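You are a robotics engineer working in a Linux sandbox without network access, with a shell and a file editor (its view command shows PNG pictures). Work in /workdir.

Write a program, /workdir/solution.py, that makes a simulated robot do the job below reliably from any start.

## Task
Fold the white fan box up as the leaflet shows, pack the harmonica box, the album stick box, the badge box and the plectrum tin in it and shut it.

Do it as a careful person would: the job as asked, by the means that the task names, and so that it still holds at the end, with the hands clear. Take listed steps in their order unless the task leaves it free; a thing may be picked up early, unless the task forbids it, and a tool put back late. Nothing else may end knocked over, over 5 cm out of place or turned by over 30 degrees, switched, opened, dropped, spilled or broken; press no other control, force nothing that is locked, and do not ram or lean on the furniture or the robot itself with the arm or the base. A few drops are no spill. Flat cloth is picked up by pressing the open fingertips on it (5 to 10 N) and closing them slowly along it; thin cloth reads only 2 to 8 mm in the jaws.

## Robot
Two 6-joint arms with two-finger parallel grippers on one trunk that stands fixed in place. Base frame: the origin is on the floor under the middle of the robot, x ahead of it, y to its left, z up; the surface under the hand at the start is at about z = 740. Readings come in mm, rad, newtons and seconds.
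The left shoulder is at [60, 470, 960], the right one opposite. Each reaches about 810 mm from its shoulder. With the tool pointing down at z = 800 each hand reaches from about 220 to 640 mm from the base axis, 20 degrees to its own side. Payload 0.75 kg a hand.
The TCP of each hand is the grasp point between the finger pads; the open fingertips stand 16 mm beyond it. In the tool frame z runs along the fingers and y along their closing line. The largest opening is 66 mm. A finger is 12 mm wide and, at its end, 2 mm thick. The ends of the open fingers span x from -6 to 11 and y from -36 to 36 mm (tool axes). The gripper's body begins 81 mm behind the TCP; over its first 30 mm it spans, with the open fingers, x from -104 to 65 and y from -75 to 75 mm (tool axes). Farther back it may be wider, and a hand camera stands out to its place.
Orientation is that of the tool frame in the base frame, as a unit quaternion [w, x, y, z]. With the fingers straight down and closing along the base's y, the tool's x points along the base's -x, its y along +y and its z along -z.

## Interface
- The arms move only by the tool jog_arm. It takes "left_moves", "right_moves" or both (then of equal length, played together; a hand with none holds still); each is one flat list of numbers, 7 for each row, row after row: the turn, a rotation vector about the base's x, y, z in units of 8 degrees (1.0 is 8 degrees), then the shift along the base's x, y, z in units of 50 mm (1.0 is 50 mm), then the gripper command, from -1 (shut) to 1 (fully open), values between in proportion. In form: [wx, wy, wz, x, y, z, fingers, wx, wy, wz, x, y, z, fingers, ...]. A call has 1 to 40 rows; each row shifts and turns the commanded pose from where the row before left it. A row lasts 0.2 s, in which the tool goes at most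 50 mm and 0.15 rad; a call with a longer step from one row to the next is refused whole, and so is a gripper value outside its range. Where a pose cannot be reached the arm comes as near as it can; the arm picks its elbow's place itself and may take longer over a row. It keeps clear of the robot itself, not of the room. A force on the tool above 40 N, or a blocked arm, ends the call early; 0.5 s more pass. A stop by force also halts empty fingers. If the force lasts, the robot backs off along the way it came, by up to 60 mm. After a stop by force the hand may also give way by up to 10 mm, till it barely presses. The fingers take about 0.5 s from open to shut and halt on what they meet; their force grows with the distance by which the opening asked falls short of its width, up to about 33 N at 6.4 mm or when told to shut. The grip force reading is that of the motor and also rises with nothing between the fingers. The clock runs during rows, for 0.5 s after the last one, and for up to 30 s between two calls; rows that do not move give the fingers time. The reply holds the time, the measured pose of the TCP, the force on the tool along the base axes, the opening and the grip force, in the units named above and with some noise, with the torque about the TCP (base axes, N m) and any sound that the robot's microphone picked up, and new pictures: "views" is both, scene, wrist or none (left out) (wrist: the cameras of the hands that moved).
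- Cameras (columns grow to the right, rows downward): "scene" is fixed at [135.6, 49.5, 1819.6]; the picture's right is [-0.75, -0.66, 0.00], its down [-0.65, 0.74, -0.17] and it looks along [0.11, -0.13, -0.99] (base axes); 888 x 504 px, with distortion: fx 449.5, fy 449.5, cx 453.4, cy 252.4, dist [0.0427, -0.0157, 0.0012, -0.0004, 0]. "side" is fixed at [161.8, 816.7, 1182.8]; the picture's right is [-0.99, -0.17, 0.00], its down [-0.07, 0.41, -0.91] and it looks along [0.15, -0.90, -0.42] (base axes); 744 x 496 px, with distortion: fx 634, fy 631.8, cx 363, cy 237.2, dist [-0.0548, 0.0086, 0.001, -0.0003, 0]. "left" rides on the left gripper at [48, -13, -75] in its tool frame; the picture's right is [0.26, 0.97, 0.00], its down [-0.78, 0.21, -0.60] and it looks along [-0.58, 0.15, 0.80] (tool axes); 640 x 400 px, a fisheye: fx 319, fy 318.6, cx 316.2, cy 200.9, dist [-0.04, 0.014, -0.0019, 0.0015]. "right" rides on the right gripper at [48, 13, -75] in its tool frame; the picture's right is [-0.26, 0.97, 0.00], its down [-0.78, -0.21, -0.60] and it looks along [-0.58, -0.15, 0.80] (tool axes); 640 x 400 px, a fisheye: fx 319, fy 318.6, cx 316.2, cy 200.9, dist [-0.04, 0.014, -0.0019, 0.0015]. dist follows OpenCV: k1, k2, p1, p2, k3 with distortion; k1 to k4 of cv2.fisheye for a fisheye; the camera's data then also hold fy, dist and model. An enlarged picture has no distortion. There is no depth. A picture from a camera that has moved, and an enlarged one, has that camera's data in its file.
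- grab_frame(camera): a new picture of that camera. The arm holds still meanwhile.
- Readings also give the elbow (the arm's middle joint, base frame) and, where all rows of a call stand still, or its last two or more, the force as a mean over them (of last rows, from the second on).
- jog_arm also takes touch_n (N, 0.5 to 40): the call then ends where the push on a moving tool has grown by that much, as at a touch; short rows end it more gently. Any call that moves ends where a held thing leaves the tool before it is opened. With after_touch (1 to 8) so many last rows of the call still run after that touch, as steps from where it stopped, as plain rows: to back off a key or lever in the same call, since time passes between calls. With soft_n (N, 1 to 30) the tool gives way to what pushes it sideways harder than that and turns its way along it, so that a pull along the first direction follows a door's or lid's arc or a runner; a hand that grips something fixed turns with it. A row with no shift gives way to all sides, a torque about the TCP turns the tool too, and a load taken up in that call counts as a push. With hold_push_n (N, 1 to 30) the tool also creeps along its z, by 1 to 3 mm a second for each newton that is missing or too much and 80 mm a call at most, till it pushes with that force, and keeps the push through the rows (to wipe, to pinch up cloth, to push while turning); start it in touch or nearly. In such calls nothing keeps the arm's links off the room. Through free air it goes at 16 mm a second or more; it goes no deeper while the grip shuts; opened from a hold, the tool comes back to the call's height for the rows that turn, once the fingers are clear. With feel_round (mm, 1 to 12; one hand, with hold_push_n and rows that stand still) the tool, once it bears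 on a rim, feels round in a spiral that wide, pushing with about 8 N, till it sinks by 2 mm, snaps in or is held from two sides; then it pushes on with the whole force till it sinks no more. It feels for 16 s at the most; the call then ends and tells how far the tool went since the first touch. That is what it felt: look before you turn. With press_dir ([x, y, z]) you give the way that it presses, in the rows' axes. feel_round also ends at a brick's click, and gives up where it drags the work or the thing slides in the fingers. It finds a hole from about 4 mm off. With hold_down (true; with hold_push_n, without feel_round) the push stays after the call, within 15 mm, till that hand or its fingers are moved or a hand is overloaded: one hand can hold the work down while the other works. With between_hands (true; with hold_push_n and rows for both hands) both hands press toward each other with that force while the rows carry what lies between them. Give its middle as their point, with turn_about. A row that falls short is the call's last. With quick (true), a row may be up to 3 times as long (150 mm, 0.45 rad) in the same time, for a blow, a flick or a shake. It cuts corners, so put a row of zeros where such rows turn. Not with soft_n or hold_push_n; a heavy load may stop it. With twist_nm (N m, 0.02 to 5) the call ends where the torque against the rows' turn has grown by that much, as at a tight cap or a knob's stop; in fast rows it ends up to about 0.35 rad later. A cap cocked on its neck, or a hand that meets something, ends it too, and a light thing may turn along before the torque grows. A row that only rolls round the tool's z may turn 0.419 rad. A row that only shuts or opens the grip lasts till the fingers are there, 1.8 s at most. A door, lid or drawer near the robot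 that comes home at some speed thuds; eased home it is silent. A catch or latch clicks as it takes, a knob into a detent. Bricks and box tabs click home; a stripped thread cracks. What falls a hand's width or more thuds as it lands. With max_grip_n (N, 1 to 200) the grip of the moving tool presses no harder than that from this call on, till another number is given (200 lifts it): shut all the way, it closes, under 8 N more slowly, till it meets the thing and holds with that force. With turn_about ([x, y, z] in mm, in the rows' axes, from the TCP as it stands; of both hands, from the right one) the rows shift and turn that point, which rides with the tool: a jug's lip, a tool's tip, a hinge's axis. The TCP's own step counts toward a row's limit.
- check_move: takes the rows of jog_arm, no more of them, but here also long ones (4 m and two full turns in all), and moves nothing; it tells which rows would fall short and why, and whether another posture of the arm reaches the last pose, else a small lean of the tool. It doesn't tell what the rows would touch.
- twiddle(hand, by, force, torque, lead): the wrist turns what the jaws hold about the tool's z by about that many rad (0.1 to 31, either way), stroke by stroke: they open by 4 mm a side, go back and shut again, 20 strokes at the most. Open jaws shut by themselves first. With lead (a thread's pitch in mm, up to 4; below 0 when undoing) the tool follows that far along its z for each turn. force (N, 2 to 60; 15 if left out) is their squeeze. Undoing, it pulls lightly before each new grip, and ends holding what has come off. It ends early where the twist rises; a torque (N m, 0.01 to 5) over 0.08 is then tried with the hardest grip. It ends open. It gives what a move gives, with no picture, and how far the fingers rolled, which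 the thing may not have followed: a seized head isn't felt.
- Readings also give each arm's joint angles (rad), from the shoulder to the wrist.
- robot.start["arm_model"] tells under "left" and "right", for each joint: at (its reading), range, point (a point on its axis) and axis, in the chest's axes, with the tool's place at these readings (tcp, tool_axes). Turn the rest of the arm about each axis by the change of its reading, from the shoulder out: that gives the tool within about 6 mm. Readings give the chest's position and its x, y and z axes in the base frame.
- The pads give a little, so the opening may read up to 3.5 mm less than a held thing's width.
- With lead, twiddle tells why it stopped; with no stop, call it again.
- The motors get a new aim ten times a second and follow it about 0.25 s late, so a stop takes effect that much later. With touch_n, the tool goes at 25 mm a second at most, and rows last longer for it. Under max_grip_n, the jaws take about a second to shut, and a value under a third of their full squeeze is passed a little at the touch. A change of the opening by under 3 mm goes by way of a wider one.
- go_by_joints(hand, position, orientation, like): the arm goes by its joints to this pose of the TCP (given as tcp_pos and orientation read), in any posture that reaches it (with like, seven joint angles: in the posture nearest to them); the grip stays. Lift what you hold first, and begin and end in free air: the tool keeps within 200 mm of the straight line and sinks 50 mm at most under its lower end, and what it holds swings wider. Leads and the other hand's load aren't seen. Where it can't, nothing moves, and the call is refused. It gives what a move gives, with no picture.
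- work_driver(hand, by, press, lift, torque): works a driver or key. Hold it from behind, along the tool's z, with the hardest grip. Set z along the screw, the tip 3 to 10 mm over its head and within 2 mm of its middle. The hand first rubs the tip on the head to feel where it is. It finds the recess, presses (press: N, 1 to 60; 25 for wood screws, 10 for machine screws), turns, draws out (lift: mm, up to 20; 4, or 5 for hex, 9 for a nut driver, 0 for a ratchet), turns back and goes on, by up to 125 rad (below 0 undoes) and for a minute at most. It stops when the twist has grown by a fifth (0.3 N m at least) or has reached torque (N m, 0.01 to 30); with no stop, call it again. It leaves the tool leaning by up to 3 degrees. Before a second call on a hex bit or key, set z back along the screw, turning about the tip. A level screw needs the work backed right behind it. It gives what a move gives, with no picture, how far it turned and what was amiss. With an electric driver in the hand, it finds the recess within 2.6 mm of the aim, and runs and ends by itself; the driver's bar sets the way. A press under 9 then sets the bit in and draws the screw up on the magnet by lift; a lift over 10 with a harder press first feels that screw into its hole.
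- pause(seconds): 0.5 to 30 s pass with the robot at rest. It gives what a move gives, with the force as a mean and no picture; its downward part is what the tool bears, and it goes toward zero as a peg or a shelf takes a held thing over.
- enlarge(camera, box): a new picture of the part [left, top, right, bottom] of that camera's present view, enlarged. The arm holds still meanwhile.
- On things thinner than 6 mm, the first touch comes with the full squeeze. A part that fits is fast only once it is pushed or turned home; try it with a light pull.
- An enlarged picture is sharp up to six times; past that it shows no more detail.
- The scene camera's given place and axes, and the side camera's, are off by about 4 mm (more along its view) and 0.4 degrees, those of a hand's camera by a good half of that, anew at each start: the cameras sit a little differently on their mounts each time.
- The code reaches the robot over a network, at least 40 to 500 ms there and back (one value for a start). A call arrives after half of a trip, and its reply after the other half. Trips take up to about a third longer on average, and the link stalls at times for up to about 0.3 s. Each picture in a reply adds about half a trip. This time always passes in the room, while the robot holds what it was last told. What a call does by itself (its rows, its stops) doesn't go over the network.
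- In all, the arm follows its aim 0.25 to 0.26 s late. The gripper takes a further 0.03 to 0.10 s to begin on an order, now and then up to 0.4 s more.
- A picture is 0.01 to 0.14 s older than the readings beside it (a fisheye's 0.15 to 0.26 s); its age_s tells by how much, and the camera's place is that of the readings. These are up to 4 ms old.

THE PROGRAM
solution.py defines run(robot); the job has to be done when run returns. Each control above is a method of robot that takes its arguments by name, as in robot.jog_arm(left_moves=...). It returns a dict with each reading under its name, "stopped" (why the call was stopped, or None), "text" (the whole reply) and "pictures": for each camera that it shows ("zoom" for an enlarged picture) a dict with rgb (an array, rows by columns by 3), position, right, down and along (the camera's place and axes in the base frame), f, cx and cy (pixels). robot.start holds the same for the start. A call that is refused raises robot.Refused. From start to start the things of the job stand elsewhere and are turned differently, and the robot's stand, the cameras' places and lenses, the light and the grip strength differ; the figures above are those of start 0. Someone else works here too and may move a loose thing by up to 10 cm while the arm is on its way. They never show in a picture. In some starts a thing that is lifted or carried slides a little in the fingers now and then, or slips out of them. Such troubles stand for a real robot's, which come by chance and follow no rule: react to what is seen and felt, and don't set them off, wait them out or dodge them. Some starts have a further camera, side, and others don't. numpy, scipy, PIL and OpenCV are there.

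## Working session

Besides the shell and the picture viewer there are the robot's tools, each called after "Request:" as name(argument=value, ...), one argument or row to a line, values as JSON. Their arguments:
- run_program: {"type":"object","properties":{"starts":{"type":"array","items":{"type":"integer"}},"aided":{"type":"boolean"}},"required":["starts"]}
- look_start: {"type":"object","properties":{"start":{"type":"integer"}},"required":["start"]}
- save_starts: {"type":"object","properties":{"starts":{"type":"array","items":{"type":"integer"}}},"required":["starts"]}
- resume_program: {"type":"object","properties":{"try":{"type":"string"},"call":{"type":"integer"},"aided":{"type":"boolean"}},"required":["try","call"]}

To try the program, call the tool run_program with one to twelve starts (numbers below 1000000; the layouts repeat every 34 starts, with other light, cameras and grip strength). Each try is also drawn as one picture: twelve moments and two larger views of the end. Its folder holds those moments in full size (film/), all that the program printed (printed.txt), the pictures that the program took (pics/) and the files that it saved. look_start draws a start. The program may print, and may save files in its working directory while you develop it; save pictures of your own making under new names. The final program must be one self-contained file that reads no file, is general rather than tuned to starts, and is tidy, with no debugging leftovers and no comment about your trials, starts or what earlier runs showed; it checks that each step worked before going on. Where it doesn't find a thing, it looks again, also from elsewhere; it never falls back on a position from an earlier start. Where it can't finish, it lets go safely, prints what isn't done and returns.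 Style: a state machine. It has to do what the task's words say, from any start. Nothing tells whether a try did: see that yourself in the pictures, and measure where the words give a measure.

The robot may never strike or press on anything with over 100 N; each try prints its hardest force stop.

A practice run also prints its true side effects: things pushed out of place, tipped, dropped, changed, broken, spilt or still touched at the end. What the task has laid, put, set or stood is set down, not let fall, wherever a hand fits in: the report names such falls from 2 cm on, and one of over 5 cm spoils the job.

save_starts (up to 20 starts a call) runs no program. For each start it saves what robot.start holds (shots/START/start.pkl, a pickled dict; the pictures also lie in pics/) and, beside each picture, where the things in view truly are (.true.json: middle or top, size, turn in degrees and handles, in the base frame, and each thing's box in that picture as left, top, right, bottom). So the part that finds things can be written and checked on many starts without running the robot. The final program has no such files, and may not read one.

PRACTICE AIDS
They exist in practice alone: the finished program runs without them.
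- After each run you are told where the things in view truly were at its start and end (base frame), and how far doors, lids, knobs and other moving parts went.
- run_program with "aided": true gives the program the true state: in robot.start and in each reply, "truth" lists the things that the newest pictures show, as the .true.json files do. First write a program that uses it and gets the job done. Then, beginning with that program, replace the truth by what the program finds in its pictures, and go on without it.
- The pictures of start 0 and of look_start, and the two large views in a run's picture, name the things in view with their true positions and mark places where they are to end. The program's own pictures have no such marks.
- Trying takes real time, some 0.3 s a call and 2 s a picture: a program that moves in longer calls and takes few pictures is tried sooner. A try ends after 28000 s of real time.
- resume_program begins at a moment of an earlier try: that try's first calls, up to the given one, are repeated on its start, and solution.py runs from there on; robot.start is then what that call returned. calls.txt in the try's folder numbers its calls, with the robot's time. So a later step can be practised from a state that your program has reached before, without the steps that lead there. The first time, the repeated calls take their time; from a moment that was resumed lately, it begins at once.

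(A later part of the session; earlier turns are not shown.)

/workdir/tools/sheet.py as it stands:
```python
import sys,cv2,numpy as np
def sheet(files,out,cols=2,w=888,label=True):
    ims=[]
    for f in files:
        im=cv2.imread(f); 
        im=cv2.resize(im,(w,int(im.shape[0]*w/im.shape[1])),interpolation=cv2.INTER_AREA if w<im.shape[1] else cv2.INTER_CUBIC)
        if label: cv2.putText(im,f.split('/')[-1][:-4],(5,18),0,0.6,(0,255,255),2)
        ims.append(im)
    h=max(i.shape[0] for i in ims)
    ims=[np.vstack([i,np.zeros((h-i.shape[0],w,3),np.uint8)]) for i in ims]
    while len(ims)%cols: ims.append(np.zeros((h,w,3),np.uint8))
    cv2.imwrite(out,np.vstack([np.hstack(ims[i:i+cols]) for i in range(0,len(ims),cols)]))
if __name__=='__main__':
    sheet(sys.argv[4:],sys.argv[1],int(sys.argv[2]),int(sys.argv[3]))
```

```bash
cd /workdir; cat dev/f1.py; cat dev/f2.py
```

```text
X,Y,Z=np.eye(3); NO=np.zeros(3)
def cs(a): a=np.radians(a); return np.cos(a),np.sin(a)
class Job:
    def __init__(s,b):
        s.b=b; s.see()
    def see(s,tag=None,cam='scene'):
        if tag: s.b.grab(cam); s.b.state(tag)
        t=s.b.truth['white fan box']; s.c=A(*t['centre'][:2],749); s.R=rv(Z*np.radians(t['yaw']))
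    def P(s,*p): return s.c+s.R@A(*p)
    def w(s,p,R,o,by=None,F=NO,v=None,firm=None):
        p=np.asarray(p,float)
        if by is not None: p=p+R[:,1]*np.sign(R[:,1]@by)*o/2
        return W(s.c+s.R@p,s.R@R,o/33-1,s.R@F,v,None if firm is None else s.R@firm)
    def loc(s,h,by=None):
        p,R=s.b.pose(h)
        if by is not None: p=p-R[:,1]*np.sign(R[:,1]@s.R@by)*s.b.last[h+'_gripper_width']/2
        return s.R.T@(p-s.c)
    def show(s,h,tag,by=None): print(f'[{s.b.n}]',tag,h[0],s.loc(h,by),'err',s.b.tip(h)-s.b.a[h].p,'F',s.b.F(h),'w',s.b.last[h+'_gripper_width'],'t',s.b.last['time_s'])
    def up(s,h,z=100):
        p=s.b.a[h].p; return W(A(p[0],p[1],max(p[2],749+z)),F=NO)
    def hold(s,h,p,R,N=20,z=90,o=50):
        p=np.asarray(p,float)+Z*(3+5.5*abs(R[2,0]))
        s.b.go(h,s.up(h,z),s.w(p+Z*z,R,o),s.w(p+Z*8,R,o,v=25),learn=.7)
        s.b.go(h,s.w(p,R,o,v=5),s.w(p,R,o,F=-N*Z)); s.show(h,'hold')
    def slide(s,h,d,N=22):
        p=s.b.a[h].p; d=s.R@np.asarray(d,float); F=5*unit(d)-12*Z
        s.b.go(h,W(p,F=F),W(p+d+2*unit(d),F=F,v=8),W(p+d,F=-N*Z)); s.see('slid')
    def poker(s,d,R,lean=14,yaw=8):
        z=R[:,2]/abs(R[2,2]); z=unit(z-d*(z@d)+d*np.tan(np.radians(lean))); u=-z+d*(z@d); u[2]=0
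        y=rv(Z*np.radians(yaw)*np.sign(np.cross(u,d)[2]))@d*np.sign(R[:,1]@d); x=unit(np.cross(rv(np.cross(y,Z)*np.sign(y@d)*np.radians(lean))@y,z))
        return np.array([x,np.cross(z,x),z]).T
    def touch(s,h,edge,d,R,N):
        b=s.b; x=R[:,0]*np.sign(R[2,0]); e=np.asarray(edge,float)+5.5*x
        b.go(h,s.w(e-d*7+Z*5,R,66,d,v=25),learn=.7)
        b.go(h,s.w(e-d*7,R,66,d,v=5),s.w(e-d*7,R,66,d,-8*Z),s.w(e-d*7,R,66,d,4*d-8*Z),s.w(e+d,R,66,d,4*d-8*Z,4),s.w(e+d,R,66,d,d*N-8*Z,firm=d)); s.show(h,'edge',d)
        return s.loc(h,d)
    def arc(s,p0,d,R,L,angles,N,V,v=8):
        way=[s.w(p0,R,66,d,d*N-Z,firm=d)]
        for a in angles:
            c,n=cs(a); way.append(s.w(p0+L*(d*(1-c)+Z*n),R,66,d,N*(d*c-Z*n)+V*(.43*a+6.8)/12*(d*n+Z*c),v,firm=d))
        return way
    def lift(s,h,edge,d,R,L,V=2.3,top=45,z=90,N=12):
        b=s.b; R=s.poker(d,R); e=np.asarray(edge,float); o='left' if h=='right' else 'right'
        b.move(**{h:[s.up(h,z),s.w(e-d*7+Z*z,R,66,d),s.w(e-d*7+Z*25,R,66,d)],o:[W(F=-32*Z-4*d)]})
        for k in range(4):
            p0=s.touch(h,e,d,R,10); b.go(h,*s.arc(p0,d,R,L,[np.degrees(7/L)],10,V),s.w(p0+Z*4.5,R,66,d,5*d,v=3),s.w(p0+Z*4.5-d*5,R,66,d,v=3),views='scene'); b.state('primed')
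            p0=s.touch(h,e,d,R,10); b.go(h,*s.arc(p0,d,R,L,np.linspace(0,top,6)[1:],9,V),views='scene'); s.show(h,'lifted',d); b.state()
            if (b.tip(h)-b.a[h].p)@d<7: break
            b.go(h,s.w(e-d*7+Z*40,R,66,d))
        return R,p0
    def over(s,h,hinge,d,R,L,end=135,r=38,V=2.3):
        b=s.b; H=np.asarray(hinge,float); way=[]; z0=5*abs(R[2,0])
        for a in np.arange(60,end+1,15):
            c,n=cs(a)
            p=H-d*(L*c+1.5*n)+Z*min(L*n-4,r) if a<90 else H-d*(r*c+1.5*n)+Z*(1.5+r*n-4.5*c*(a>90)*(a-90)/90+z0)
            way.append(s.w(p,R,66,d,V*2*(d*n+Z*c),v=14))
            if a in(90,135,180): b.go(h,*way,views='scene'); way=[]; s.show(h,f'over {a}',d); b.state()
    def side(s,sx):
        d=-sx*X; R,p0=s.lift('right',(sx*139.4,-42,0),d,tool(90,17),51)
        s.over('right',(sx*89,-40,0),d,R,51)
        s.b.go('right',s.w((sx*55,-40,25),R,66,d),s.w((sx*80,-40,50),R,66,d),s.w((sx*85,-40,80),R,66,d),v=20); s.see('free')
    def ear(s,h,sx,sy,end=135,r=42,o=36):
        d=-sx*X
        def at(a,dz=None):
            c,n=cs(a); R=rv(np.cross(d,Z)*np.radians(np.interp(a,[20,130],[4,-8])))@tool(-sy*90,28)
            return s.w(A(sx*(94-r*n),sy*(68.5+r*c),(np.interp(a,[20,135],[25,17]) if dz is None else 17+dz))+6*R[:,0],R,o,d)
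        s.b.go(h,s.up(h,75),at(-38,63),{**at(-38),'v':22})
        s.step(h,'ear 135',*[at(a) for a in np.arange(-15,136,15)],v=14,by=d)
        if end>135: s.step(h,f'ear {end}',*[at(a) for a in np.arange(150,end+1,15)],v=10,by=d)
        s.step(h,'ear free',*[at(a,0) for a in np.arange(end-20,end-115,-22)],at(end-115,5),at(end-115,58),v=16,by=d)
    def jaws(s,T,L,R0,x=0,F=NO,v=None):
        """fingertips T (toward -Y) and L given as (Y,z)"""
        d=np.subtract(L,T); R=rv(X*np.arctan2(d[1],d[0]))@R0
        return s.w(A(x,*(np.add(T,L)/2)),R,min(66,np.linalg.norm(d)),F=F,v=v)
    def step(s,h,tag,*way,by=None,cam='scene',**kw):
        s.b.go(h,*way,views=cam,**kw); s.show(h,tag,by); s.b.state(tag)
    def pinch(s,sx,h='right'):
        R=tool(90,28); at=lambda B,T,y,z=22,v=None: s.w(A(sx*(B+T)/2,y,z)+3*R[:,0],R,T-B,v=v)
        s.b.go(h,s.up(h,85),at(60,126,-125,85),at(60,126,-125,v=22))
        s.step(h,'ear in',at(60,126,-70,v=14),at(62,120,-45,v=14),at(76,108,-35,v=4))
        s.step(h,'pinched',at(87,95,-32,v=2),at(87,95,-32))
        s.step(h,'let go',at(76,108,-35,v=2),at(62,120,-45,v=5),at(60,126,-92,v=12),at(60,126,-95,85))
    def front(s):
        h='right'; b=s.b; d=Y; R=s.poker(d,tool(0,10)); e=A(0,-178.2,0)
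        b.move(right=[s.up(h,90),s.w(e-d*7+Z*90,R,66,d),s.w(e-d*7+Z*25,R,66,d)],left=[W(F=-30*Z-3*d)])
        p0=s.touch(h,e,d,R,10); s.step(h,'primed',*s.arc(p0,d,R,56,[8],10,1.5),s.w(p0+Z*5,R,66,d,5*d,v=3),s.w(p0+Z*5-d*5,R,66,d,v=3),by=d)
        p0=s.touch(h,e,d,R,10); s.step(h,'end up',*s.arc(p0,d,R,56,[10,20,30],9,1.5),by=d)
        x=p0[0]; at=lambda y,z,f=3,l=14,u=0,v=8: s.w((x,y,z),s.poker(d,tool(0,10),l),66,d,f*d+u*Z,v)
        s.step(h,'bend',at(-167,44,4,11,1),at(-158,54,5,6),at(-142,63,4,2,-1),at(-120,67,4,0,-1),at(-98,62,4,0,-1),by=d)
        s.step(h,'corner',at(-120,63,0,2,v=14),at(-150,52,0,10,v=14),at(-175,36,0,20,v=14),at(-165,20,0,24,v=14),at(-145,5,0,24,v=14),at(-138,1,0,24,-3),at(-114,1,5,24,-2,5),by=d)
        s.step(h,'front',*[at(-71-42*c-1.5*n,1+42*n,2.5*n,24-a/9,2.5*c) for a in(20,45,70,88) for c,n in[cs(a)]],by=d)
        s.step(h,'free',at(-100,30,0),at(-135,25,0),at(-165,35,0,v=30),at(-185,46,0,v=30),by=d)
    def erect(s,sx,h='right'):
        d=-sx*X; R=s.poker(d,tool(90,17),6,0); at=lambda x,z,v=None,f=0: s.w((sx*x,-28,z),R,66,d,f*d,v)
        s.step(h,'erect',s.up(h,110),at(128,110),at(128,36),at(110,36),at(90,38,8,2),by=d)
        s.step(h,'let go',at(106,36,4),at(120,40),at(120,110),by=d)
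    def roll(s):
        h='right'; b=s.b; R0=tool(0,6); J=lambda T,L,**k: s.jaws(T,L,R0,**k)
        b.go(h,J((-185,56),(-140,120)),J((-190,80),(-159,110)),J((-181,40),(-150,70)),learn=.7)
        for T,L,f in(((-121,44),(-90,74),0),((-95,44),(-65,74),0),((-80,38),(-48,70),1),((-75,32),(-40,63),2),((-75,28),(-37,53),2),((-75,26),(-40,40),4),((-74,24),(-48,28),4),((-73,22),(-57,23),3),((-71,22),(-63,22),3)):
            s.step(h,f'roll {T} {L}',J(T,L,v=8,F=-f*Z),by=Y)
            if L[1] in(70,53,28) or L[0]==-63: b.zoom('side',s.P(0,-60,40),90)
        s.step(h,'open',J((-80,24),(-52,24)),J((-80,70),(-52,70)),by=Y); b.zoom('side',s.P(0,-60,40),90)
    def clamp(s,sx,h='left',y=25,lean=15,keep=False):
        R=rv(-Y*sx*np.radians(lean))@tool(-90,35); d=sx*X; at=lambda x,z,o,v=None: s.w(A(sx*x,y,z),R,o,d,v=v)
        s.b.go(h,s.up(h,85),at(74,85,62),at(78,30,62,22),at(84,11,56,8),learn=.7)
        s.step(h,'clamp',*[at(86,11,o) for o in np.linspace(52,15,8)],rest=2,by=d)
        if not keep: s.unclamp(sx,h,y,lean)
    def unclamp(s,sx,h='left',y=25,lean=15):
        R=rv(-Y*sx*np.radians(lean))@tool(-90,35); d=sx*X; at=lambda x,z,o,v=None: s.w(A(sx*x,y,z),R,o,d,v=v)
        s.step(h,'unclamp',*[at(x,11,o) for x,o in zip(np.linspace(84,78,6),np.linspace(22,60,6))],at(74,85,62,25),by=d)
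class Job2(Job):
    def grip_front(s,h='right'):
        R=rv(X*np.radians(-1.5))@tool(0,6)
        s.b.go(h,s.up(h,80),s.w((0,-67.5,80),R,40),s.w((0,-67.5,22),R,40,v=20),learn=.7)
        s.step(h,'grip front',*[s.w((0,-67.5,20),R,o) for o in(30,20,12,6,3)],s.w((0,-67.5,20),R,3,F=-6*Z),rest=2)
    def free_front(s,h='right'):
        R=tool(0,6); s.step(h,'free front',s.w((0,-67.5,20),R,3),*[s.w((0,-67.5,20),R,o) for o in(10,20,40)],s.w((0,-67.5,90),R,40))
    def tuck(s,sx,h='left'):
        R=rv(-Y*sx*np.radians(14 if sx>0 else 3))@tool(-90,32); d=sx*X; at=lambda x,y,z=16,v=None,f=0: s.w((sx*x,y,z),R,44,d,f*d,v)
        s.b.go(h,s.up(h,85),at(58,135,85),at(58,135,v=22),learn=.7)
        s.step(h,'tuck',at(58,70,v=14),at(60,46,v=12),at(72,35,v=6),at(86,32,v=4,f=4),rest=1,by=d)
        s.step(h,'tucked',at(72,35,v=4),at(60,46,v=6),at(56,62,v=6),at(56,100,v=14),at(56,110,85),by=d)
    def handle(s,h='left'):
        def at(a,o,dz=0,v=14):
            T=rv(X*np.radians(a)); return s.w(A(-84.5,72,1.5)+T@A(0,118+a/25,16)+Z*dz,T@tool(-90,40),o,v=v)
        s.b.go(h,s.up(h,90),at(0,40,70,30),at(0,40,v=20),learn=.7)
        s.step(h,'wing grip',at(0,20),at(0,8),at(0,0),rest=2)
        s.step(h,'wing up',*[at(a,0) for a in(10,20,30,40,52)]); s.b.zoom('side',s.P(0,120,60),200)
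        s.step(h,'wing down',*[at(a,0) for a in(40,30,18)],at(18,10),at(18,40),at(18,40,80,25))
    def flap(s,h='left'):
        b=s.b; d=-Y
        def pt(y,z,lean,v=16): return s.w(A(0,y,z),rv(-X*np.radians(lean))@tool(0,0),66,d,v=v)
        def at(a,r,lean): c,n=cs(a); return pt(72+r*c+2*n,r*n-2*c,lean)
        def fl(a,f,o,v=16):
            c,n=cs(a); R=rv(X*np.radians(f-90))@tool(0,0); return s.w(A(0,72+185*c,1.5+185*n)-14*R[:,2],R,o,v=v)
        b.go(h,pt(310,130,35,30),pt(308,25,35,25),learn=.7)
        s.step(h,'under',pt(306,6,35,8),pt(272,6,35,10),at(12,199,35),by=d)
        s.step(h,'lid 60',*[at(a,199,35) for a in(24,36,48,60)],by=d)
        s.step(h,'lid 92',at(70,199,35),at(80,199,37),at(92,199,40),by=d); b.zoom('side',s.P(0,100,100),200)
        s.step(h,'flap grip',at(80,199,37),at(68,199,35),at(54,199,34),fl(56,57,40),fl(56,57,20),fl(56,57,0),rest=3)
        s.step(h,'flap fold',*[fl(a,np.interp(a,[8,56],[110,57]),0) for a in(45,35,25,16,8)]); b.zoom('side',s.P(0,150,50),200)
        s.step(h,'flap free',fl(10,100,0),fl(13,92,0),fl(14,85,20),fl(15,80,66),s.w((0,270,150),tool(0,0),66))
    def shut(s):
        b=s.b; h='left'; R0=tool(0,0); Rr=tool(90,45)
        def at(y,z,lean=45,o=0,v=16,F=NO):
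            R=rv(-X*np.radians(lean))@R0; return s.w((0,y,z),R,o,Y,F,v)
        def arc(a,r,**k): c,n=cs(a); return at(72+r*c+3*n,r*n-3*c,**k)
        def lid(e,lean,r=56,o=64,**k): c,n=cs(e); return at(72-r*c+3*n,52.5+r*n+3*c,lean,o,**k)
        tip=lambda y,z,v=8: s.w(A(0,y,z)+5.5*Rr[:,0],Rr,50,v=v)
        def fl(e,a,r=27,v=10): c,n=cs(e); C,N=cs(a); return tip(72-133*c+r*C+1.5*N,52.5+133*n+r*N-1.5*C,v)
        b.move(left=[at(320,150,v=30),at(305,30,v=25)],right=[s.up('right',90),tip(-100,80,25),tip(-85,46,15)],learn=.7)
        b.move(left=[at(300,8,v=8),at(255,8,v=10),arc(14,172)],right=[tip(-73.5,46,4)],views='scene'); b.state('under')
        s.step(h,'lid up',*[arc(a,r) for a,r in((30,172),(45,172),(60,170),(75,165),(88,160))],by=Y); b.zoom('side',s.P(0,30,80),160)
        s.step(h,'lid 55',lid(85,46,100,0),lid(75,46,85,20),lid(65,46,72,40),lid(55,46,62,60),by=Y); b.zoom('side',s.P(0,30,80),160)
        s.step(h,'lid 35',lid(45,45,v=6),lid(35,40,v=6),by=Y); b.zoom('side',s.P(0,30,80),160)
        b.go('right',tip(-100,60,15),tip(-110,130,20))
        s.step(h,'lid 27',lid(27,36,v=4),by=Y)
        s.step('right','flap',fl(27,165),fl(27,195),fl(27,220),fl(27,240),fl(27,258)); b.zoom('side',s.P(0,0,60),140)
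        for e,l,y,z in((20,31,-56,72),(12,26,-58,62)):
            b.move(left=[lid(e,l,v=3)],right=[tip(y,z)],views='scene'); b.state(f'lid {e}'); s.show(h,'',Y); s.show('right','')
        b.go('right',tip(-90,75),views='scene'); b.state('right off'); b.zoom('side',s.P(0,0,60),140)
        s.step(h,'down',lid(6,22,v=3,o=61),lid(0,20,v=3,o=59),lid(0,20,o=59,F=-8*Z),by=Y)
        s.step(h,'off',lid(0,20,o=59),at(22,62,20,66,v=4),at(24,100,20,66,v=10),at(100,160,20,66),by=Y); b.zoom('side',s.P(0,0,60),140)
    def wing(s,sx,h='left'):
        b=s.b; d=-sx*X; R,p0=s.lift(h,(sx*127,205,0),d,tool(-90,17),42.5,V=2.6,top=45)
        H=A(sx*84.5,203,0); way=[]
        for a in np.arange(60,181,15):
            c,n=cs(a); R=s.poker(d,tool(-90,np.interp(a,[60,120],[17,32])),14); r=30; z0=5*abs(R[2,0])
            p=H-d*(42.5*c+1.5*n)+Z*min(42.5*n-4,r) if a<90 else H-d*(r*c+1.5*n)+Z*(1.5+r*n-4.5*c*(a-90)/90+z0)
            way.append(s.w(p,R,66,d,5*(d*n+Z*c),v=12))
            if a in(90,135,180): s.step(h,f'wing {a}',*way,by=d); way=[]
        at=lambda x,z,v: s.w((sx*x,203,z),R,66,d,v=v)
        s.step(h,'wing free',at(56,20,5),at(66,32,6),at(80,36,6),at(98,36,8),at(100,80,20),by=d)
```

```bash
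cd /workdir; cat tools/mk.py tools/pr.sh; for f in e10 e20 e21 e22 e23 e24; do echo "#### $f"; cat dev/$f.py; done; cat dev/model.py; ls; ls tries 2>/dev/null | tail -5
```

```text
import sys,pickle,glob
# mk.py "files" [run n]
src=''.join(open('/workdir/dev/'+f+'.py').read() for f in sys.argv[1].split(','))
mem=None
if len(sys.argv)>2:
    L=pickle.load(open(glob.glob('/workdir/runs/'+sys.argv[2]+'*/log.pkl')[0],'rb')); mem=[l for l in L if l['n']==int(sys.argv[3])][-1]['mem']
open('/workdir/solution.py','w').write(src+'\nMEM='+repr(mem)+'\n')
#!/bin/bash
# usage: pr.sh run [width] : print log without settled hinges and build a sheet of the zooms
d=$(ls -d /workdir/runs/$1_start* | head -1)
sed -E "s/'(wt|iw|fw|lfe|rfe|ls|rs)': (88|89|90),? ?//g" $d/printed.txt | cut -c1-200
python3 /workdir/tools/sheet.py /tmp/s.png 3 ${2:-660} $d/pics/*zoom.png
#### e10
def run(robot):
    b=Bot(robot,DQ0); b.O=A(*b.truth['white fan box']['centre'][:2],749); j=Job(b)
    b.anchor('left',A(380,60,900),tool(-40,0)); b.anchor('right',A(400,-330,950),tool(30,0))
    j.hold('left',(0,35,0),tool(-70,35))
    j.slide('left',(0,35,0),tool(-70,35),(-14,0,0))
    j.side(1); j.slide('left',(0,35,0),tool(-70,35),(18,0,0)); j.side(-1); b.grab('side')
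    j.ear('right',1,-1,tool(90,20)); j.ear('right',-1,-1,tool(90,20)); b.grab('side')
    b.go('left',j.up('left',90),j.w((0,130,100),tool(-70,35),0))
    j.hold('right',(0,-25,0),tool(80,25))
    j.ear('left',1,1,tool(-70,35)); j.ear('left',-1,1,tool(-70,35)); b.grab('side')
    b.save()
#### e20
def run(robot):
    b=Bot(robot,DQ0,MEM); b.grab('scene'); j=s=Job(b)
    h='right'; R0=tool(0,6); J=lambda T,L,**k: s.jaws(T,L,R0,**k)
    b.go(h,J((-185,56),(-140,120)),J((-190,80),(-159,110)),J((-181,40),(-150,70)),learn=.7)
    s.step(h,'half',J((-121,44),(-90,74),v=10),J((-95,44),(-65,74),v=10),J((-78,36),(-44,72),v=8),by=Y)
    b.go('left',W(F=NO))
    s.clamp(1); b.zoom('side',s.P(0,-40,40),130)
    s.clamp(-1,keep=True); b.zoom('side',s.P(0,-40,40),130)
    for T,L,f in(((-75,32),(-32,66),1),((-74,30),(-26,54),2),((-74,26),(-29,38),3),((-74,24),(-39,26),3),((-74,20),(-50,19),3),((-73,18),(-58,17),3),((-72,17),(-63,17),3)):
        s.step(h,f'roll {T} {L}',J(T,L,v=8,F=-f*Z),by=Y)
        if L[1] in(54,26) or L[0]==-63: b.zoom('side',s.P(0,-60,40),110)
    s.step(h,'open',J((-80,24),(-52,24)),J((-80,70),(-52,70)),by=Y); s.unclamp(-1); b.zoom('side',s.P(0,-60,40),110); b.zoom('scene',j.P(0,-30,40),130)
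    b.save()
#### e21
def run(robot):
    b=Bot(robot,DQ0,MEM); b.grab('scene'); j=s=Job(b)
    h='right'; R0=tool(0,6); J=lambda T,L,**k: s.jaws(T,L,R0,**k)
    for o,f in((7,3),(4,3),(4,10),(4,18)):
        s.step(h,f'pinch {o} {f}',s.w((0,-67.5,20),R0,o,F=-f*Z),rest=3,by=Y); b.zoom('side',s.P(0,-60,30),90)
    s.step(h,'open',J((-80,24),(-52,24)),J((-80,70),(-52,70)),by=Y); s.unclamp(-1); b.zoom('side',s.P(0,-60,40),110); b.zoom('scene',j.P(0,-30,40),130)
    b.save()
#### e22
def run(robot):
    b=Bot(robot,DQ0,MEM); b.grab('scene'); j=s=Job(b)
    h='right'; R0=tool(90,0)
    b.move(left=[s.w((-60,150,150),tool(-90,20),66)],right=[s.w((0,-66,80),R0,66)],learn=.7)
    b.go(h,s.w((0,-66,62),R0,66),learn=.7)
    for f in(5,12,20,30):
        s.step(h,f'press {f}',s.w((0,-66,53),R0,66,F=-f*Z,v=4),rest=3)
    b.zoom('side',s.P(0,-60,30),90)
    s.step(h,'up',s.w((0,-66,80),R0,66)); b.zoom('side',s.P(0,-60,30),90)
    b.save()
#### e23
def run(robot):
    b=Bot(robot,DQ0,MEM); b.grab('scene'); j=s=Job2(b)
    s.grip_front(); s.see(); s.tuck(1); s.tuck(-1); s.see('ears'); b.zoom('side',s.P(0,40,30),130)
    s.back(); s.free_front(); s.see('flap done'); b.zoom('side',s.P(0,100,50),220)
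    s.hold('right',(0,140,0),tool(90,40),28,z=120); s.see('lid held'); b.zoom('side',s.P(0,100,50),220)
    s.wing(1); s.wing(-1); b.zoom('side',s.P(0,100,50),220)
    s.step('right','lid free',W(F=NO),s.w((0,140,60),tool(90,40),50,v=10),s.w((0,0,150),tool(90,30),50)); b.zoom('side',s.P(0,100,50),220)
    b.save()
#### e24
def run(robot):
    b=Bot(robot,DQ0,MEM); b.grab('scene'); j=s=Job2(b)
    b.go('left',s.w((-60,200,120),tool(-90,30),66))
    s.grip_front(); s.see('held'); s.handle(); s.see('handle done'); s.flap(); s.free_front(); s.see('flap done'); b.zoom('side',s.P(0,100,50),220)
    s.shut()
    b.save()
def project(c,P):
    p=(np.asarray(P,float)-c['position'])@np.array([c['right'],c['down'],c['along']]).T
    d=c.get('dist')
    if d is not None and c.get('model')=='fisheye':
        r=np.hypot(p[...,0],p[...,1]); th=np.arctan2(r,p[...,2]); t2=th*th
        s=th*(1+t2*(d[0]+t2*(d[1]+t2*(d[2]+t2*d[3]))))/np.maximum(r,1e-9); x=p[...,0]*s; y=p[...,1]*s
    else:
        z=np.maximum(p[...,2],1e-3); x=p[...,0]/z; y=p[...,1]/z
        if d is not None:
            r2=np.minimum(x*x+y*y,2); k=1+r2*(d[0]+r2*(d[1]+r2*d[4]))
            x,y=x*k+2*d[2]*x*y+d[3]*(r2+2*x*x), y*k+d[2]*(r2+2*y*y)+2*d[3]*x*y
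    return np.stack([x*c['f']+c['cx'],y*c.get('fy',c['f'])+c['cy']],-1)
HALF=[(67.3,297.7),(79,256.5),(85,255.5),(85,248),(127,232),(127,175.3),(117.7,157.3),(109.7,145.2),(101,135.7),(92.2,130.3),(85,128.6),(85,123.5),(88.7,122.6),(88.7,72),(92.3,69),(92.3,126),(127.5,126),(137.6,105.4),(137.4,69.3),(139.4,68.3),(139.4,-68.2),(137.4,-68.8),(137.4,-108.4),(127.4,-128),(92.2,-128),(92.2,-68.7),(90,-76),(90,-122.6),(85.5,-123),(82.6,-178.2),(67,-178.2),(63.8,-181.3),(33.5,-181.3),(31,-178.2)]
OUT=HALF+[(-x,y) for x,y in HALF[::-1]]
SLOTS=[[(30.2,-62.8),(30.2,-68),(67.2,-68),(67.2,-62.8)],[(-67.2,-62.8),(-67.2,-68),(-30.2,-68),(-30.2,-62.8)]]
def flat_edges(step=4):
    P=[];N=[]
    for poly in [OUT]+SLOTS:
        for a,b in zip(poly,poly[1:]+poly[:1]):
            a,b=np.array(a),np.array(b); L=np.linalg.norm(b-a)
            if L<4: continue
            t=(b-a)/L; n=max(1,int(L/step))
            for i in range(n): P.append([*(a+(b-a)*(i+.5)/n),3]); N.append([-t[1],t[0],0])
    return np.array(P),np.array(N)
def moved(c,w,t,about):
    R=rv(w); d=dict(c); d['position']=about+R@(c['position']-about)+t
    for k in('right','down','along'): d[k]=R@c[k]
    return d
dev
pics
runs
shots
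solution.py
start0
tools
```

```bash
cd /workdir; ls */ | head -80; cat /tmp/lay.py; python3 /tmp/lay.py
```

```text
dev/:
e1.py
e10.py
e11.py
e12.py
e13.py
e14.py
e15.py
e16.py
e17.py
e18.py
e19.py
e2.py
e20.py
e21.py
e22.py
e23.py
e24.py
e3.py
e4.py
e5.py
e6.py
e7.py
e8.py
e9.py
f1.py
f2.py
lib0.py
lib1.py
lib2.py
model.py

pics/:

runs/:
003_start0
004_start0
005_start0
006_start0
007_start0
008_start0
009_start0
010_start0
011_start0
012_start0
013_start0
014_start0
015_start0
016_start0
017_start0
018_start0
019_start0
020_start0
021_start0
022_start0
023_start0
024_start0
025_start0
026_start0
027_start0
028_start0
029_start0
030_start0
031_start0
032_start0
033_start0
034_start0
035_start0
036_start0
037_start0
038_start0
039_start0
040_start0
041_start0
042_start0
043_start0
044_start0
045_start0
046_start0
047_start0
import json,glob,numpy as np,pickle
for s in range(34):
    T={}
    for f in glob.glob(f'shots/{s}/pics/*.true.json'):
        for t in json.load(open(f))['things']: T[t['name']]=t
    b=T['white fan box']; c=np.array(b['centre'][:2]); st=pickle.load(open(f'shots/{s}/start.pkl','rb'))
    bd=T.get('packing project board')
    it=' '.join(f"{k[:3]}({T[k]['centre'][0]-c[0]:.0f},{T[k]['centre'][1]-c[1]:.0f},{T[k]['yaw']:.0f})" for k in('harmonica box','plectrum tin','album stick box','badge box') if k in T)
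    print(s,c,b['yaw'],b['centre'][2],'dR %.0f dL %.0f'%(np.hypot(*(c-[60,-470])),np.hypot(*(c-[60,470]))),(np.array(bd['centre'][:2])-c,bd['size']) if bd else [k for k in T if 'box' not in k and 'tin' not in k],it, np.round(st['chest position'],0))
0 [ 412. -129.] 0.0 750.0 dR 490 dL 695 (array([-15.,  59.]), [800.0, 330.0, 9.0]) har(-53,447,108) ple(-130,341,-55) alb(-101,-234,-176) bad(-18,-314,-158) [  0.   0. 960.]
1 [ 462. -129.] 0.0 750.0 dR 527 dL 721 [] har(63,417,-65) ple(-23,347,-100) alb(-69,-338,175) bad(15,-340,97) [ -0.  -0. 960.]
2 [ 512. -179.] 0.0 750.0 dR 538 dL 791 (array([-15.,  59.]), [800.0, 330.0, 9.0]) har(-17,425,3) ple(-147,350,-11) alb(81,-270,-171) bad(-130,-286,117) [  0.  -0. 960.]
3 [ 462. -179.] 0.0 750.0 dR 496 dL 763 (array([-15.,  59.]), [800.0, 330.0, 9.0]) har(87,461,93) ple(-66,429,97) alb(33,-289,-122) bad(148,-250,149) [ -0.   0. 960.]
4 [412. -29.] 0.0 750.0 dR 564 dL 611 [] har(89,361,-8) ple(-118,378,-111) alb(-142,-262,-174) bad(-31,-275,172) [ -0.  -0. 960.]
5 [362. -79.] 0.0 750.0 dR 494 dL 627 (array([-15.,  59.]), [800.0, 330.0, 9.0]) har(98,402,176) ple(-65,441,-168) alb(56,-295,-84) bad(117,-308,-78) [  0.   0. 960.]
6 [362. -29.] 0.0 750.0 dR 534 dL 583 [] har(90,433,150) ple(-104,420,39) alb(0,-228,74) bad(-98,-220,70) [ -0.  -0. 960.]
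7 [359. -27.] 0.0 750.0 dR 534 dL 580 (array([-15.,  59.]), [800.0, 330.0, 9.0]) har(-138,337,-81) ple(120,381,-131) alb(69,-331,-93) bad(-112,-340,174) [  0.   0. 960.]
8 [ 512. -179.] 0.0 750.0 dR 538 dL 791 (array([-15.,  59.]), [800.0, 330.0, 9.0]) har(10,468,171) ple(-2,373,-61) alb(-132,-179,-97) bad(112,-246,52) [ -0.  -0. 960.]
9 [462. -29.] 0.0 750.0 dR 597 dL 641 (array([-15.,  59.]), [800.0, 330.0, 9.0]) har(-108,458,105) ple(-165,346,-102) alb(62,-319,-116) bad(-147,-292,160) [ -0.  -0. 960.]
10 [412. -79.] 0.0 750.0 dR 526 dL 652 (array([-15.,  59.]), [800.0, 330.0, 9.0]) har(104,422,159) ple(-96,348,77) alb(38,-284,125) bad(-154,-174,36) [  0.  -0. 960.]
11 [ 362. -129.] 0.0 750.0 dR 456 dL 671 (array([-15.,  59.]), [800.0, 330.0, 9.0]) har(101,361,-79) ple(-103,345,-91) alb(104,-253,31) bad(-28,-306,-24) [ -0.  -0. 960.]
12 [ 462. -129.] 0.0 750.0 dR 527 dL 721 [] har(-79,466,-62) ple(68,380,-160) alb(-13,-327,73) bad(-145,-212,-20) [ -0.  -0. 960.]
13 [462. -29.] 0.0 750.0 dR 597 dL 641 (array([-15.,  59.]), [800.0, 330.0, 9.0]) har(30,376,39) ple(-153,285,-173) alb(-100,-351,-3) bad(26,-322,129) [  0.   0. 960.]
14 [ 452. -115.] -1.0 750.0 dR 529 dL 704 [] har(-86,438,140) ple(10,428,94) alb(-8,-341,-142) bad(-99,-265,-143) [  0.   0. 960.]
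15 [404. -12.] 0.0 750.0 dR 573 dL 592 (array([-15.,  59.]), [800.0, 330.0, 9.0]) har(97,382,167) ple(-89,331,5) alb(-160,-232,-103) bad(-21,-240,143) [ -0.  -0. 960.]
16 [352. -26.] 0.0 750.0 dR 531 dL 576 (array([-15.,  59.]), [800.0, 330.0, 9.0]) har(74,356,-152) ple(-38,345,42) alb(113,-288,-162) bad(-135,-281,101) [ -0.   0. 960.]
17 [412. -29.] 0.0 750.0 dR 564 dL 611 [] har(118,353,35) ple(-122,350,70) alb(-107,-211,-167) bad(-69,-333,-151) [ -0.  -0. 960.]
18 [412. -79.] 0.0 750.0 dR 526 dL 652 (array([-15.,  59.]), [800.0, 330.0, 9.0]) har(-87,414,66) ple(65,447,-82) alb(4,-219,-28) bad(-26,-322,-60) [  0.  -0. 960.]
19 [ 412. -179.] 0.0 750.0 dR 457 dL 738 (array([-15.,  59.]), [800.0, 330.0, 9.0]) har(27,468,-168) ple(-101,410,96) alb(15,-284,-46) bad(-120,-278,-58) [  0.  -0. 960.]
20 [ 409. -128.] 0.0 750.0 dR 489 dL 692 (array([-15.,  58.]), [800.0, 330.0, 9.0]) har(11,445,115) ple(96,414,57) alb(-149,-228,163) bad(-34,-344,48) [  0.  -0. 960.]
21 [357. -28.] 1.0 750.0 dR 533 dL 580 [] har(-38,390,78) ple(44,454,108) alb(-44,-254,146) bad(39,-347,165) [  0.  -0. 960.]
22 [ 402. -114.] 0.0 750.0 dR 494 dL 677 [] har(150,380,145) ple(-10,473,112) alb(-1,-345,98) bad(-70,-297,34) [ -0.  -0. 960.]
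23 [ 462. -179.] 0.0 750.0 dR 496 dL 763 (array([-15.,  59.]), [800.0, 330.0, 9.0]) har(8,467,-5) ple(-154,291,107) alb(-133,-237,-64) bad(85,-282,28) [  0.   0. 960.]
24 [ 412. -129.] 0.0 750.0 dR 490 dL 695 (array([-15.,  59.]), [800.0, 330.0, 9.0]) har(42,417,114) ple(-48,388,163) alb(-58,-237,72) bad(56,-353,101) [ -0.   0. 960.]
25 [462. -29.] 0.0 750.0 dR 597 dL 641 (array([-15.,  59.]), [800.0, 330.0, 9.0]) har(-47,464,15) ple(-125,328,-14) alb(107,-253,175) bad(-24,-278,-65) [ -0.  -0. 960.]
26 [462. -79.] 0.0 750.0 dR 561 dL 680 (array([-15.,  59.]), [800.0, 330.0, 9.0]) har(103,370,94) ple(-16,440,-163) alb(84,-251,-28) bad(109,-322,6) [  0.  -0. 960.]
27 [412. -29.] 0.0 750.0 dR 564 dL 611 (array([-15.,  59.]), [800.0, 330.0, 9.0]) har(107,336,169) ple(-33,445,9) alb(-156,-210,57) bad(-74,-334,-144) [ -0.  -0. 960.]
28 [408. -24.] 0.0 750.0 dR 566 dL 604 (array([-15.,  58.]), [800.0, 330.0, 9.0]) har(-7,357,58) ple(-162,275,-91) alb(9,-350,179) bad(74,-285,76) [ -0.   0. 960.]
29 [369. -29.] 0.0 750.0 dR 538 dL 587 [] har(45,393,-91) ple(134,389,-153) alb(-121,-202,-94) bad(-99,-305,-105) [ -0.  -0. 960.]
30 [412. -29.] 0.0 750.0 dR 564 dL 611 [] har(-92,463,-13) ple(81,338,148) alb(19,-251,-8) bad(21,-318,-155) [ -0.  -0. 960.]
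31 [462. -29.] 0.0 750.0 dR 597 dL 641 (array([-15.,  59.]), [800.0, 330.0, 9.0]) har(111,437,-155) ple(-92,366,-78) alb(145,-210,-10) bad(-102,-296,134) [ -0.  -0. 960.]
32 [ 462. -129.] 0.0 750.0 dR 527 dL 721 (array([-15.,  59.]), [800.0, 330.0, 9.0]) har(-26,358,27) ple(-62,451,79) alb(-57,-305,-64) bad(132,-254,167) [  0.  -0. 960.]
33 [ 412. -129.] 0.0 750.0 dR 490 dL 695 [] har(25,388,109) ple(-140,351,-108) alb(129,-260,84) bad(-143,-253,-34) [ -0.  -0. 960.]
```

```bash
cd /workdir; tools/pr.sh 050; ls runs/050_start0 runs/050_start0/pics | head -80
```

```text
[188] grip front r [ -1.4 -69.3  17.7] err [-1.5 -1.7 -2.3] F [-0.4  0.3  6.7] w 8.6 t 344.2
[188] grip front box [-13.   9.   1.] -1.0 0 {'llw': 92, 'iw': 92, 'lbe': 92, 'rbe': 92, }
[189] held box [-13.   9.   1.] -1.0 0 {'llw': 92, 'iw': 92, 'lbe': 92, 'rbe': 92, }
[191] wing grip l [-82.6 187.8  18.2] err [ 1.9 -2.3  0.7] F [-0.5  3.1  2.2] w 1.8 t 348.6
[191] wing grip box [-12.   9.   1.] -2.0 0 {'llw': 89, 'iw': 92, 'lbe': 92, 'rbe': 92, }
[192] wing up l [-84.3 135.8 101.6] err [ 0.2  2.5 -4.4] F [-1.8  6.2 -1.9] w 1.9 t 351.4
[192] wing up box [-13.   9.   3.] -1.0 1 {'llw': 90, 'l': 9, 'iw': 92, 'lbe': 92, 'rbe': 92, }
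[194] wing down l [-86.8 179.8 131.2] err [-2.3 -0.2 -2.2] F [ 0.7  0.8 -1.5] w 40.3 t 355.1
[194] wing down box [-13.   9.   1.] -1.0 0 {'llw': 89, 'l': 9, 'iw': 92, 'lbe': 92, 'rbe': 92, }
[195] handle done box [-13.   9.   1.] -1.0 0 {'llw': 89, 'l': 9, 'iw': 92, 'lbe': 92, 'rbe': 92, }
[197] under l [ -0.6 266.   38.7] err [-0.4 -0.2 -1.2] F [-0.7  0.6 -1.7] w 64.0 t 362.7
[197] under box [-13.   9.   1.] -1.0 0 {'llw': 89, 'iw': 92, 'lbe': 92, 'rbe': 92, 'rlw': 91}
[198] lid 60 l [  0.1 173.5 169.2] err [ 0.2  1.1 -2.5] F [-2.8  3.6 -0.6] w 64.2 t 366.0
[198] lid 60 box [-13.   9.   2.] -1.0 0 {'llw': 89, 'l': 10, 'lf': 1, 'iw': 92, 'lbe': 92, 'rbe': 92, 'rlw': 91}
[199] lid 92 l [ -1.3  67.  197. ] err [-1.3  0.8 -2.3] F [-3.8  4.8 -0.6] w 64.2 t 368.6
[199] lid 92 box [-12.   9.   2.] -1.0 0 {'llw': 89, 'l': 10, 'lf': 1, 'iw': 92, 'lbe': 92, 'rbe': 92, 'rlw': 91}
[201] flap grip l [ -1.6 181.7 164.4] err [-1.6 -1.3 -2.2] F [ 2.5 -2.2 -0.7] w 2.0 t 373.9
[201] flap grip box [-12.   9.   2.] -1.0 0 {'llw': 89, 'l': 3, 'iw': 92, 'lbe': 92, 'rbe': 92, 'rlw': 91}
[202] flap fold l [ -0.4 249.8  39.7] err [-0.4 -0.6 -0.7] F [-1.3  2.6  1.2] w 2.1 t 376.9
[202] flap fold box [-12.   9.   1.] -1.0 0 {'llw': 89, 'lf': 100, 'iw': 92, 'lbe': 92, 'rbe': 92, 'rlw': 91}
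[204] flap free l [ -2.6 268.1 147.4] err [-2.7 -1.8 -2.6] F [ 0.6  0.8 -1.5] w 66.1 t 380.0
[204] flap free box [-12.   9.   1.] -1.0 0 {'llw': 89, 'lf': 50, 'iw': 92, 'lbe': 92, 'rbe': 92, 'rlw': 91}
[205] free front r [  0.5 -67.   90.3] err [0.5 0.5 0.3] F [-0.1  0.  -2.6] w 39.5 t 382.5
[205] free front box [-12.   9.   1.] -1.0 0 {'llw': 89, 'wt': 87, 'lf': 50, 'iw': 92, 'lbe': 92, 'rbe': 92, 'rlw': 91}
[206] flap done box [-12.   9.   1.] -1.0 0 {'llw': 89, 'wt': 87, 'lf': 50, 'iw': 92, 'lbe': 92, 'rbe': 92, 'rlw': 91}
[209] under box [-12.   9.   1.] -1.0 0 {'llw': 89, 'wt': 87, 'lf': 50, 'iw': 92, 'lbe': 92, 'rbe': 92, 'rlw': 91, }
[210] lid up l [ -0.2  82.4 158.3] err [-0.2  1.8 -1.5] F [-2.8  4.3  0.4] w 0.0 t 394.5
[210] lid up box [-12.  24.  36.] -1.0 29 {'llw': 89, 'l': 3, 'wt': 87, 'lf': 50, 'iw': 92, 'lbe': 92, 'rbe': 92, 'rlw': 91, 'bw': 58}
[212] lid 55 l [ 12.7  48.4 106.7] err [12.4  9.   1.9] F [0.9 4.5 4.7] w 59.2 t 397.1
[212] lid 55 box [-1. 13. 23.] -2.0 17 {'llw': 89, 'l': 15, 'wt': 86, 'lf': 50, 'iw': 92, 'lbe': 101, 'rbe': 101, 'rlw': 91, 'bw': 90}
[214] lid 35 l [20.6 43.8 87.4] err [19.8 15.5  0.3] F [-3.3 11.6  3.6] w 63.8 t 399.2
[214] lid 35 box [ 7.  6. 15.] -2.0 11 {'llw': 89, 'l': 45, 'wt': 86, 'lf': 46, 'iw': 92, 'lbe': 109, 'rbe': 109, 'rlw': 91, 'bw': 91}
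[217] lid 27 l [-0.6 24.2 79.3] err [-0.8  0.8 -1.4] F [-2.7  5.2  1. ] w 64.2 t 402.6
[217] lid 27 box [-10. -85.   1.] 0.0 0 {'llw': 89, 'l': 20, 'wt': 86, 'lf': 46, 'iw': 92, 'lbe': 92, 'rbe': 92, 'rlw': 91, 'bw': 53}
[218] flap r [  0.4 -57.8  81.2] err [ 0.4 -0.3 -1.7] F [-1.7 -1.6  0.7] w 50.5 t 405.6
[218] flap box [-10. -86.   1.] 0.0 0 {'llw': 89, 'l': 20, 'wt': 86, 'lf': 46, 'iw': 92, 'lbe': 92, 'rbe': 92, 'rlw': 91, 'bw': 53}
[220] lid 20 box [-10. -87.   1.] 0.0 0 {'llw': 89, 'l': 25, 'wt': 86, 'lf': 46, 'iw': 92, 'lbe': 92, 'rbe': 92, 'rlw': 91, 'bw': 53}
[220]  l [-0.  20.9 75.1] err [-0.1  0.5  0.3] F [-2.1  5.9  1.2] w 64.2 t 407.2
[220]  r [ -1.3 -60.3  67.2] err [-1.3 -0.4 -0.9] F [1.  1.8 1.7] w 50.5 t 407.2
[221] lid 12 box [-10. -87.   1.] 0.0 0 {'llw': 89, 'l': 36, 'wt': 86, 'lf': 46, 'iw': 92, 'lbe': 92, 'rbe': 92, 'rlw': 91, 'bw': 49}
[221]  l [ 1.1 15.6 74.2] err [ 0.9 -2.4  6.5] F [-3.1  5.8  4.5] w 64.2 t 408.5
[221]  r [ -0.9 -61.5  56.5] err [-0.9  0.4 -1.6] F [0.7 0.5 1.7] w 50.5 t 408.5
[222] right off box [-10. -87.   1.] 0.0 0 {'llw': 89, 'l': 36, 'wt': 86, 'lf': 46, 'iw': 92, 'lbe': 92, 'rbe': 92, 'rlw': 91, 'bw': 49}
[224] down l [-0.6 21.4 44.3] err [ -0.9   5.7 -10.9] F [ 2.5 -1.2  4.7] w 59.2 t 412.9
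[224] down box [ -8. -93.  21.] 2.0 16 {'llw': 89, 'l': 84, 'wt': 86, 'lf': 46, 'iw': 92, 'lbe': 92, 'rbe': 92, 'rlw': 91, 'bw': 25}
[225] off l [ -3.1  98.8 157.3] err [-3.  -2.  -2.4] F [ 4.1 -4.2 -0.1] w 64.3 t 416.7
[225] off box [ -8. -97.   1.] 2.0 0 {'llw': 89, 'l': 41, 'wt': 86, 'lf': 46, 'iw': 92, 'lbe': 92, 'rbe': 92, 'rlw': 91, 'bw': 41}
runs/050_start0:
calls.txt
film
film.png
log.pkl
pics
printed.txt
solution.py

runs/050_start0/pics:
235_scene.json
235_scene.png
236_scene.json
236_scene.png
239_scene.json
239_scene.png
240_scene.json
240_scene.png
242_scene.json
242_scene.png
243_scene.json
243_scene.png
244_zoom.json
244_zoom.png
245_scene.json
245_scene.png
246_scene.json
246_scene.png
248_scene.json
248_scene.png
249_scene.json
249_scene.png
250_scene.json
250_scene.png
251_zoom.json
251_zoom.png
252_scene.json
252_scene.png
253_scene.json
253_scene.png
254_zoom.json
254_zoom.png
255_scene.json
255_scene.png
256_scene.json
256_scene.png
257_scene.json
257_scene.png
258_zoom.json
258_zoom.png
260_scene.json
260_scene.png
261_scene.json
261_scene.png
262_zoom.json
262_zoom.png
263_scene.json
263_scene.png
264_zoom.json
264_zoom.png
265_scene.json
265_scene.png
266_zoom.json
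266_zoom.png
268_scene.json
268_scene.png
269_scene.json
269_scene.png
270_zoom.json
270_zoom.png
271_scene.json
271_scene.png
272_scene.json
272_scene.png
273_scene.json
273_scene.png
274_zoom.json
274_zoom.png
275_scene.json
275_scene.png
```

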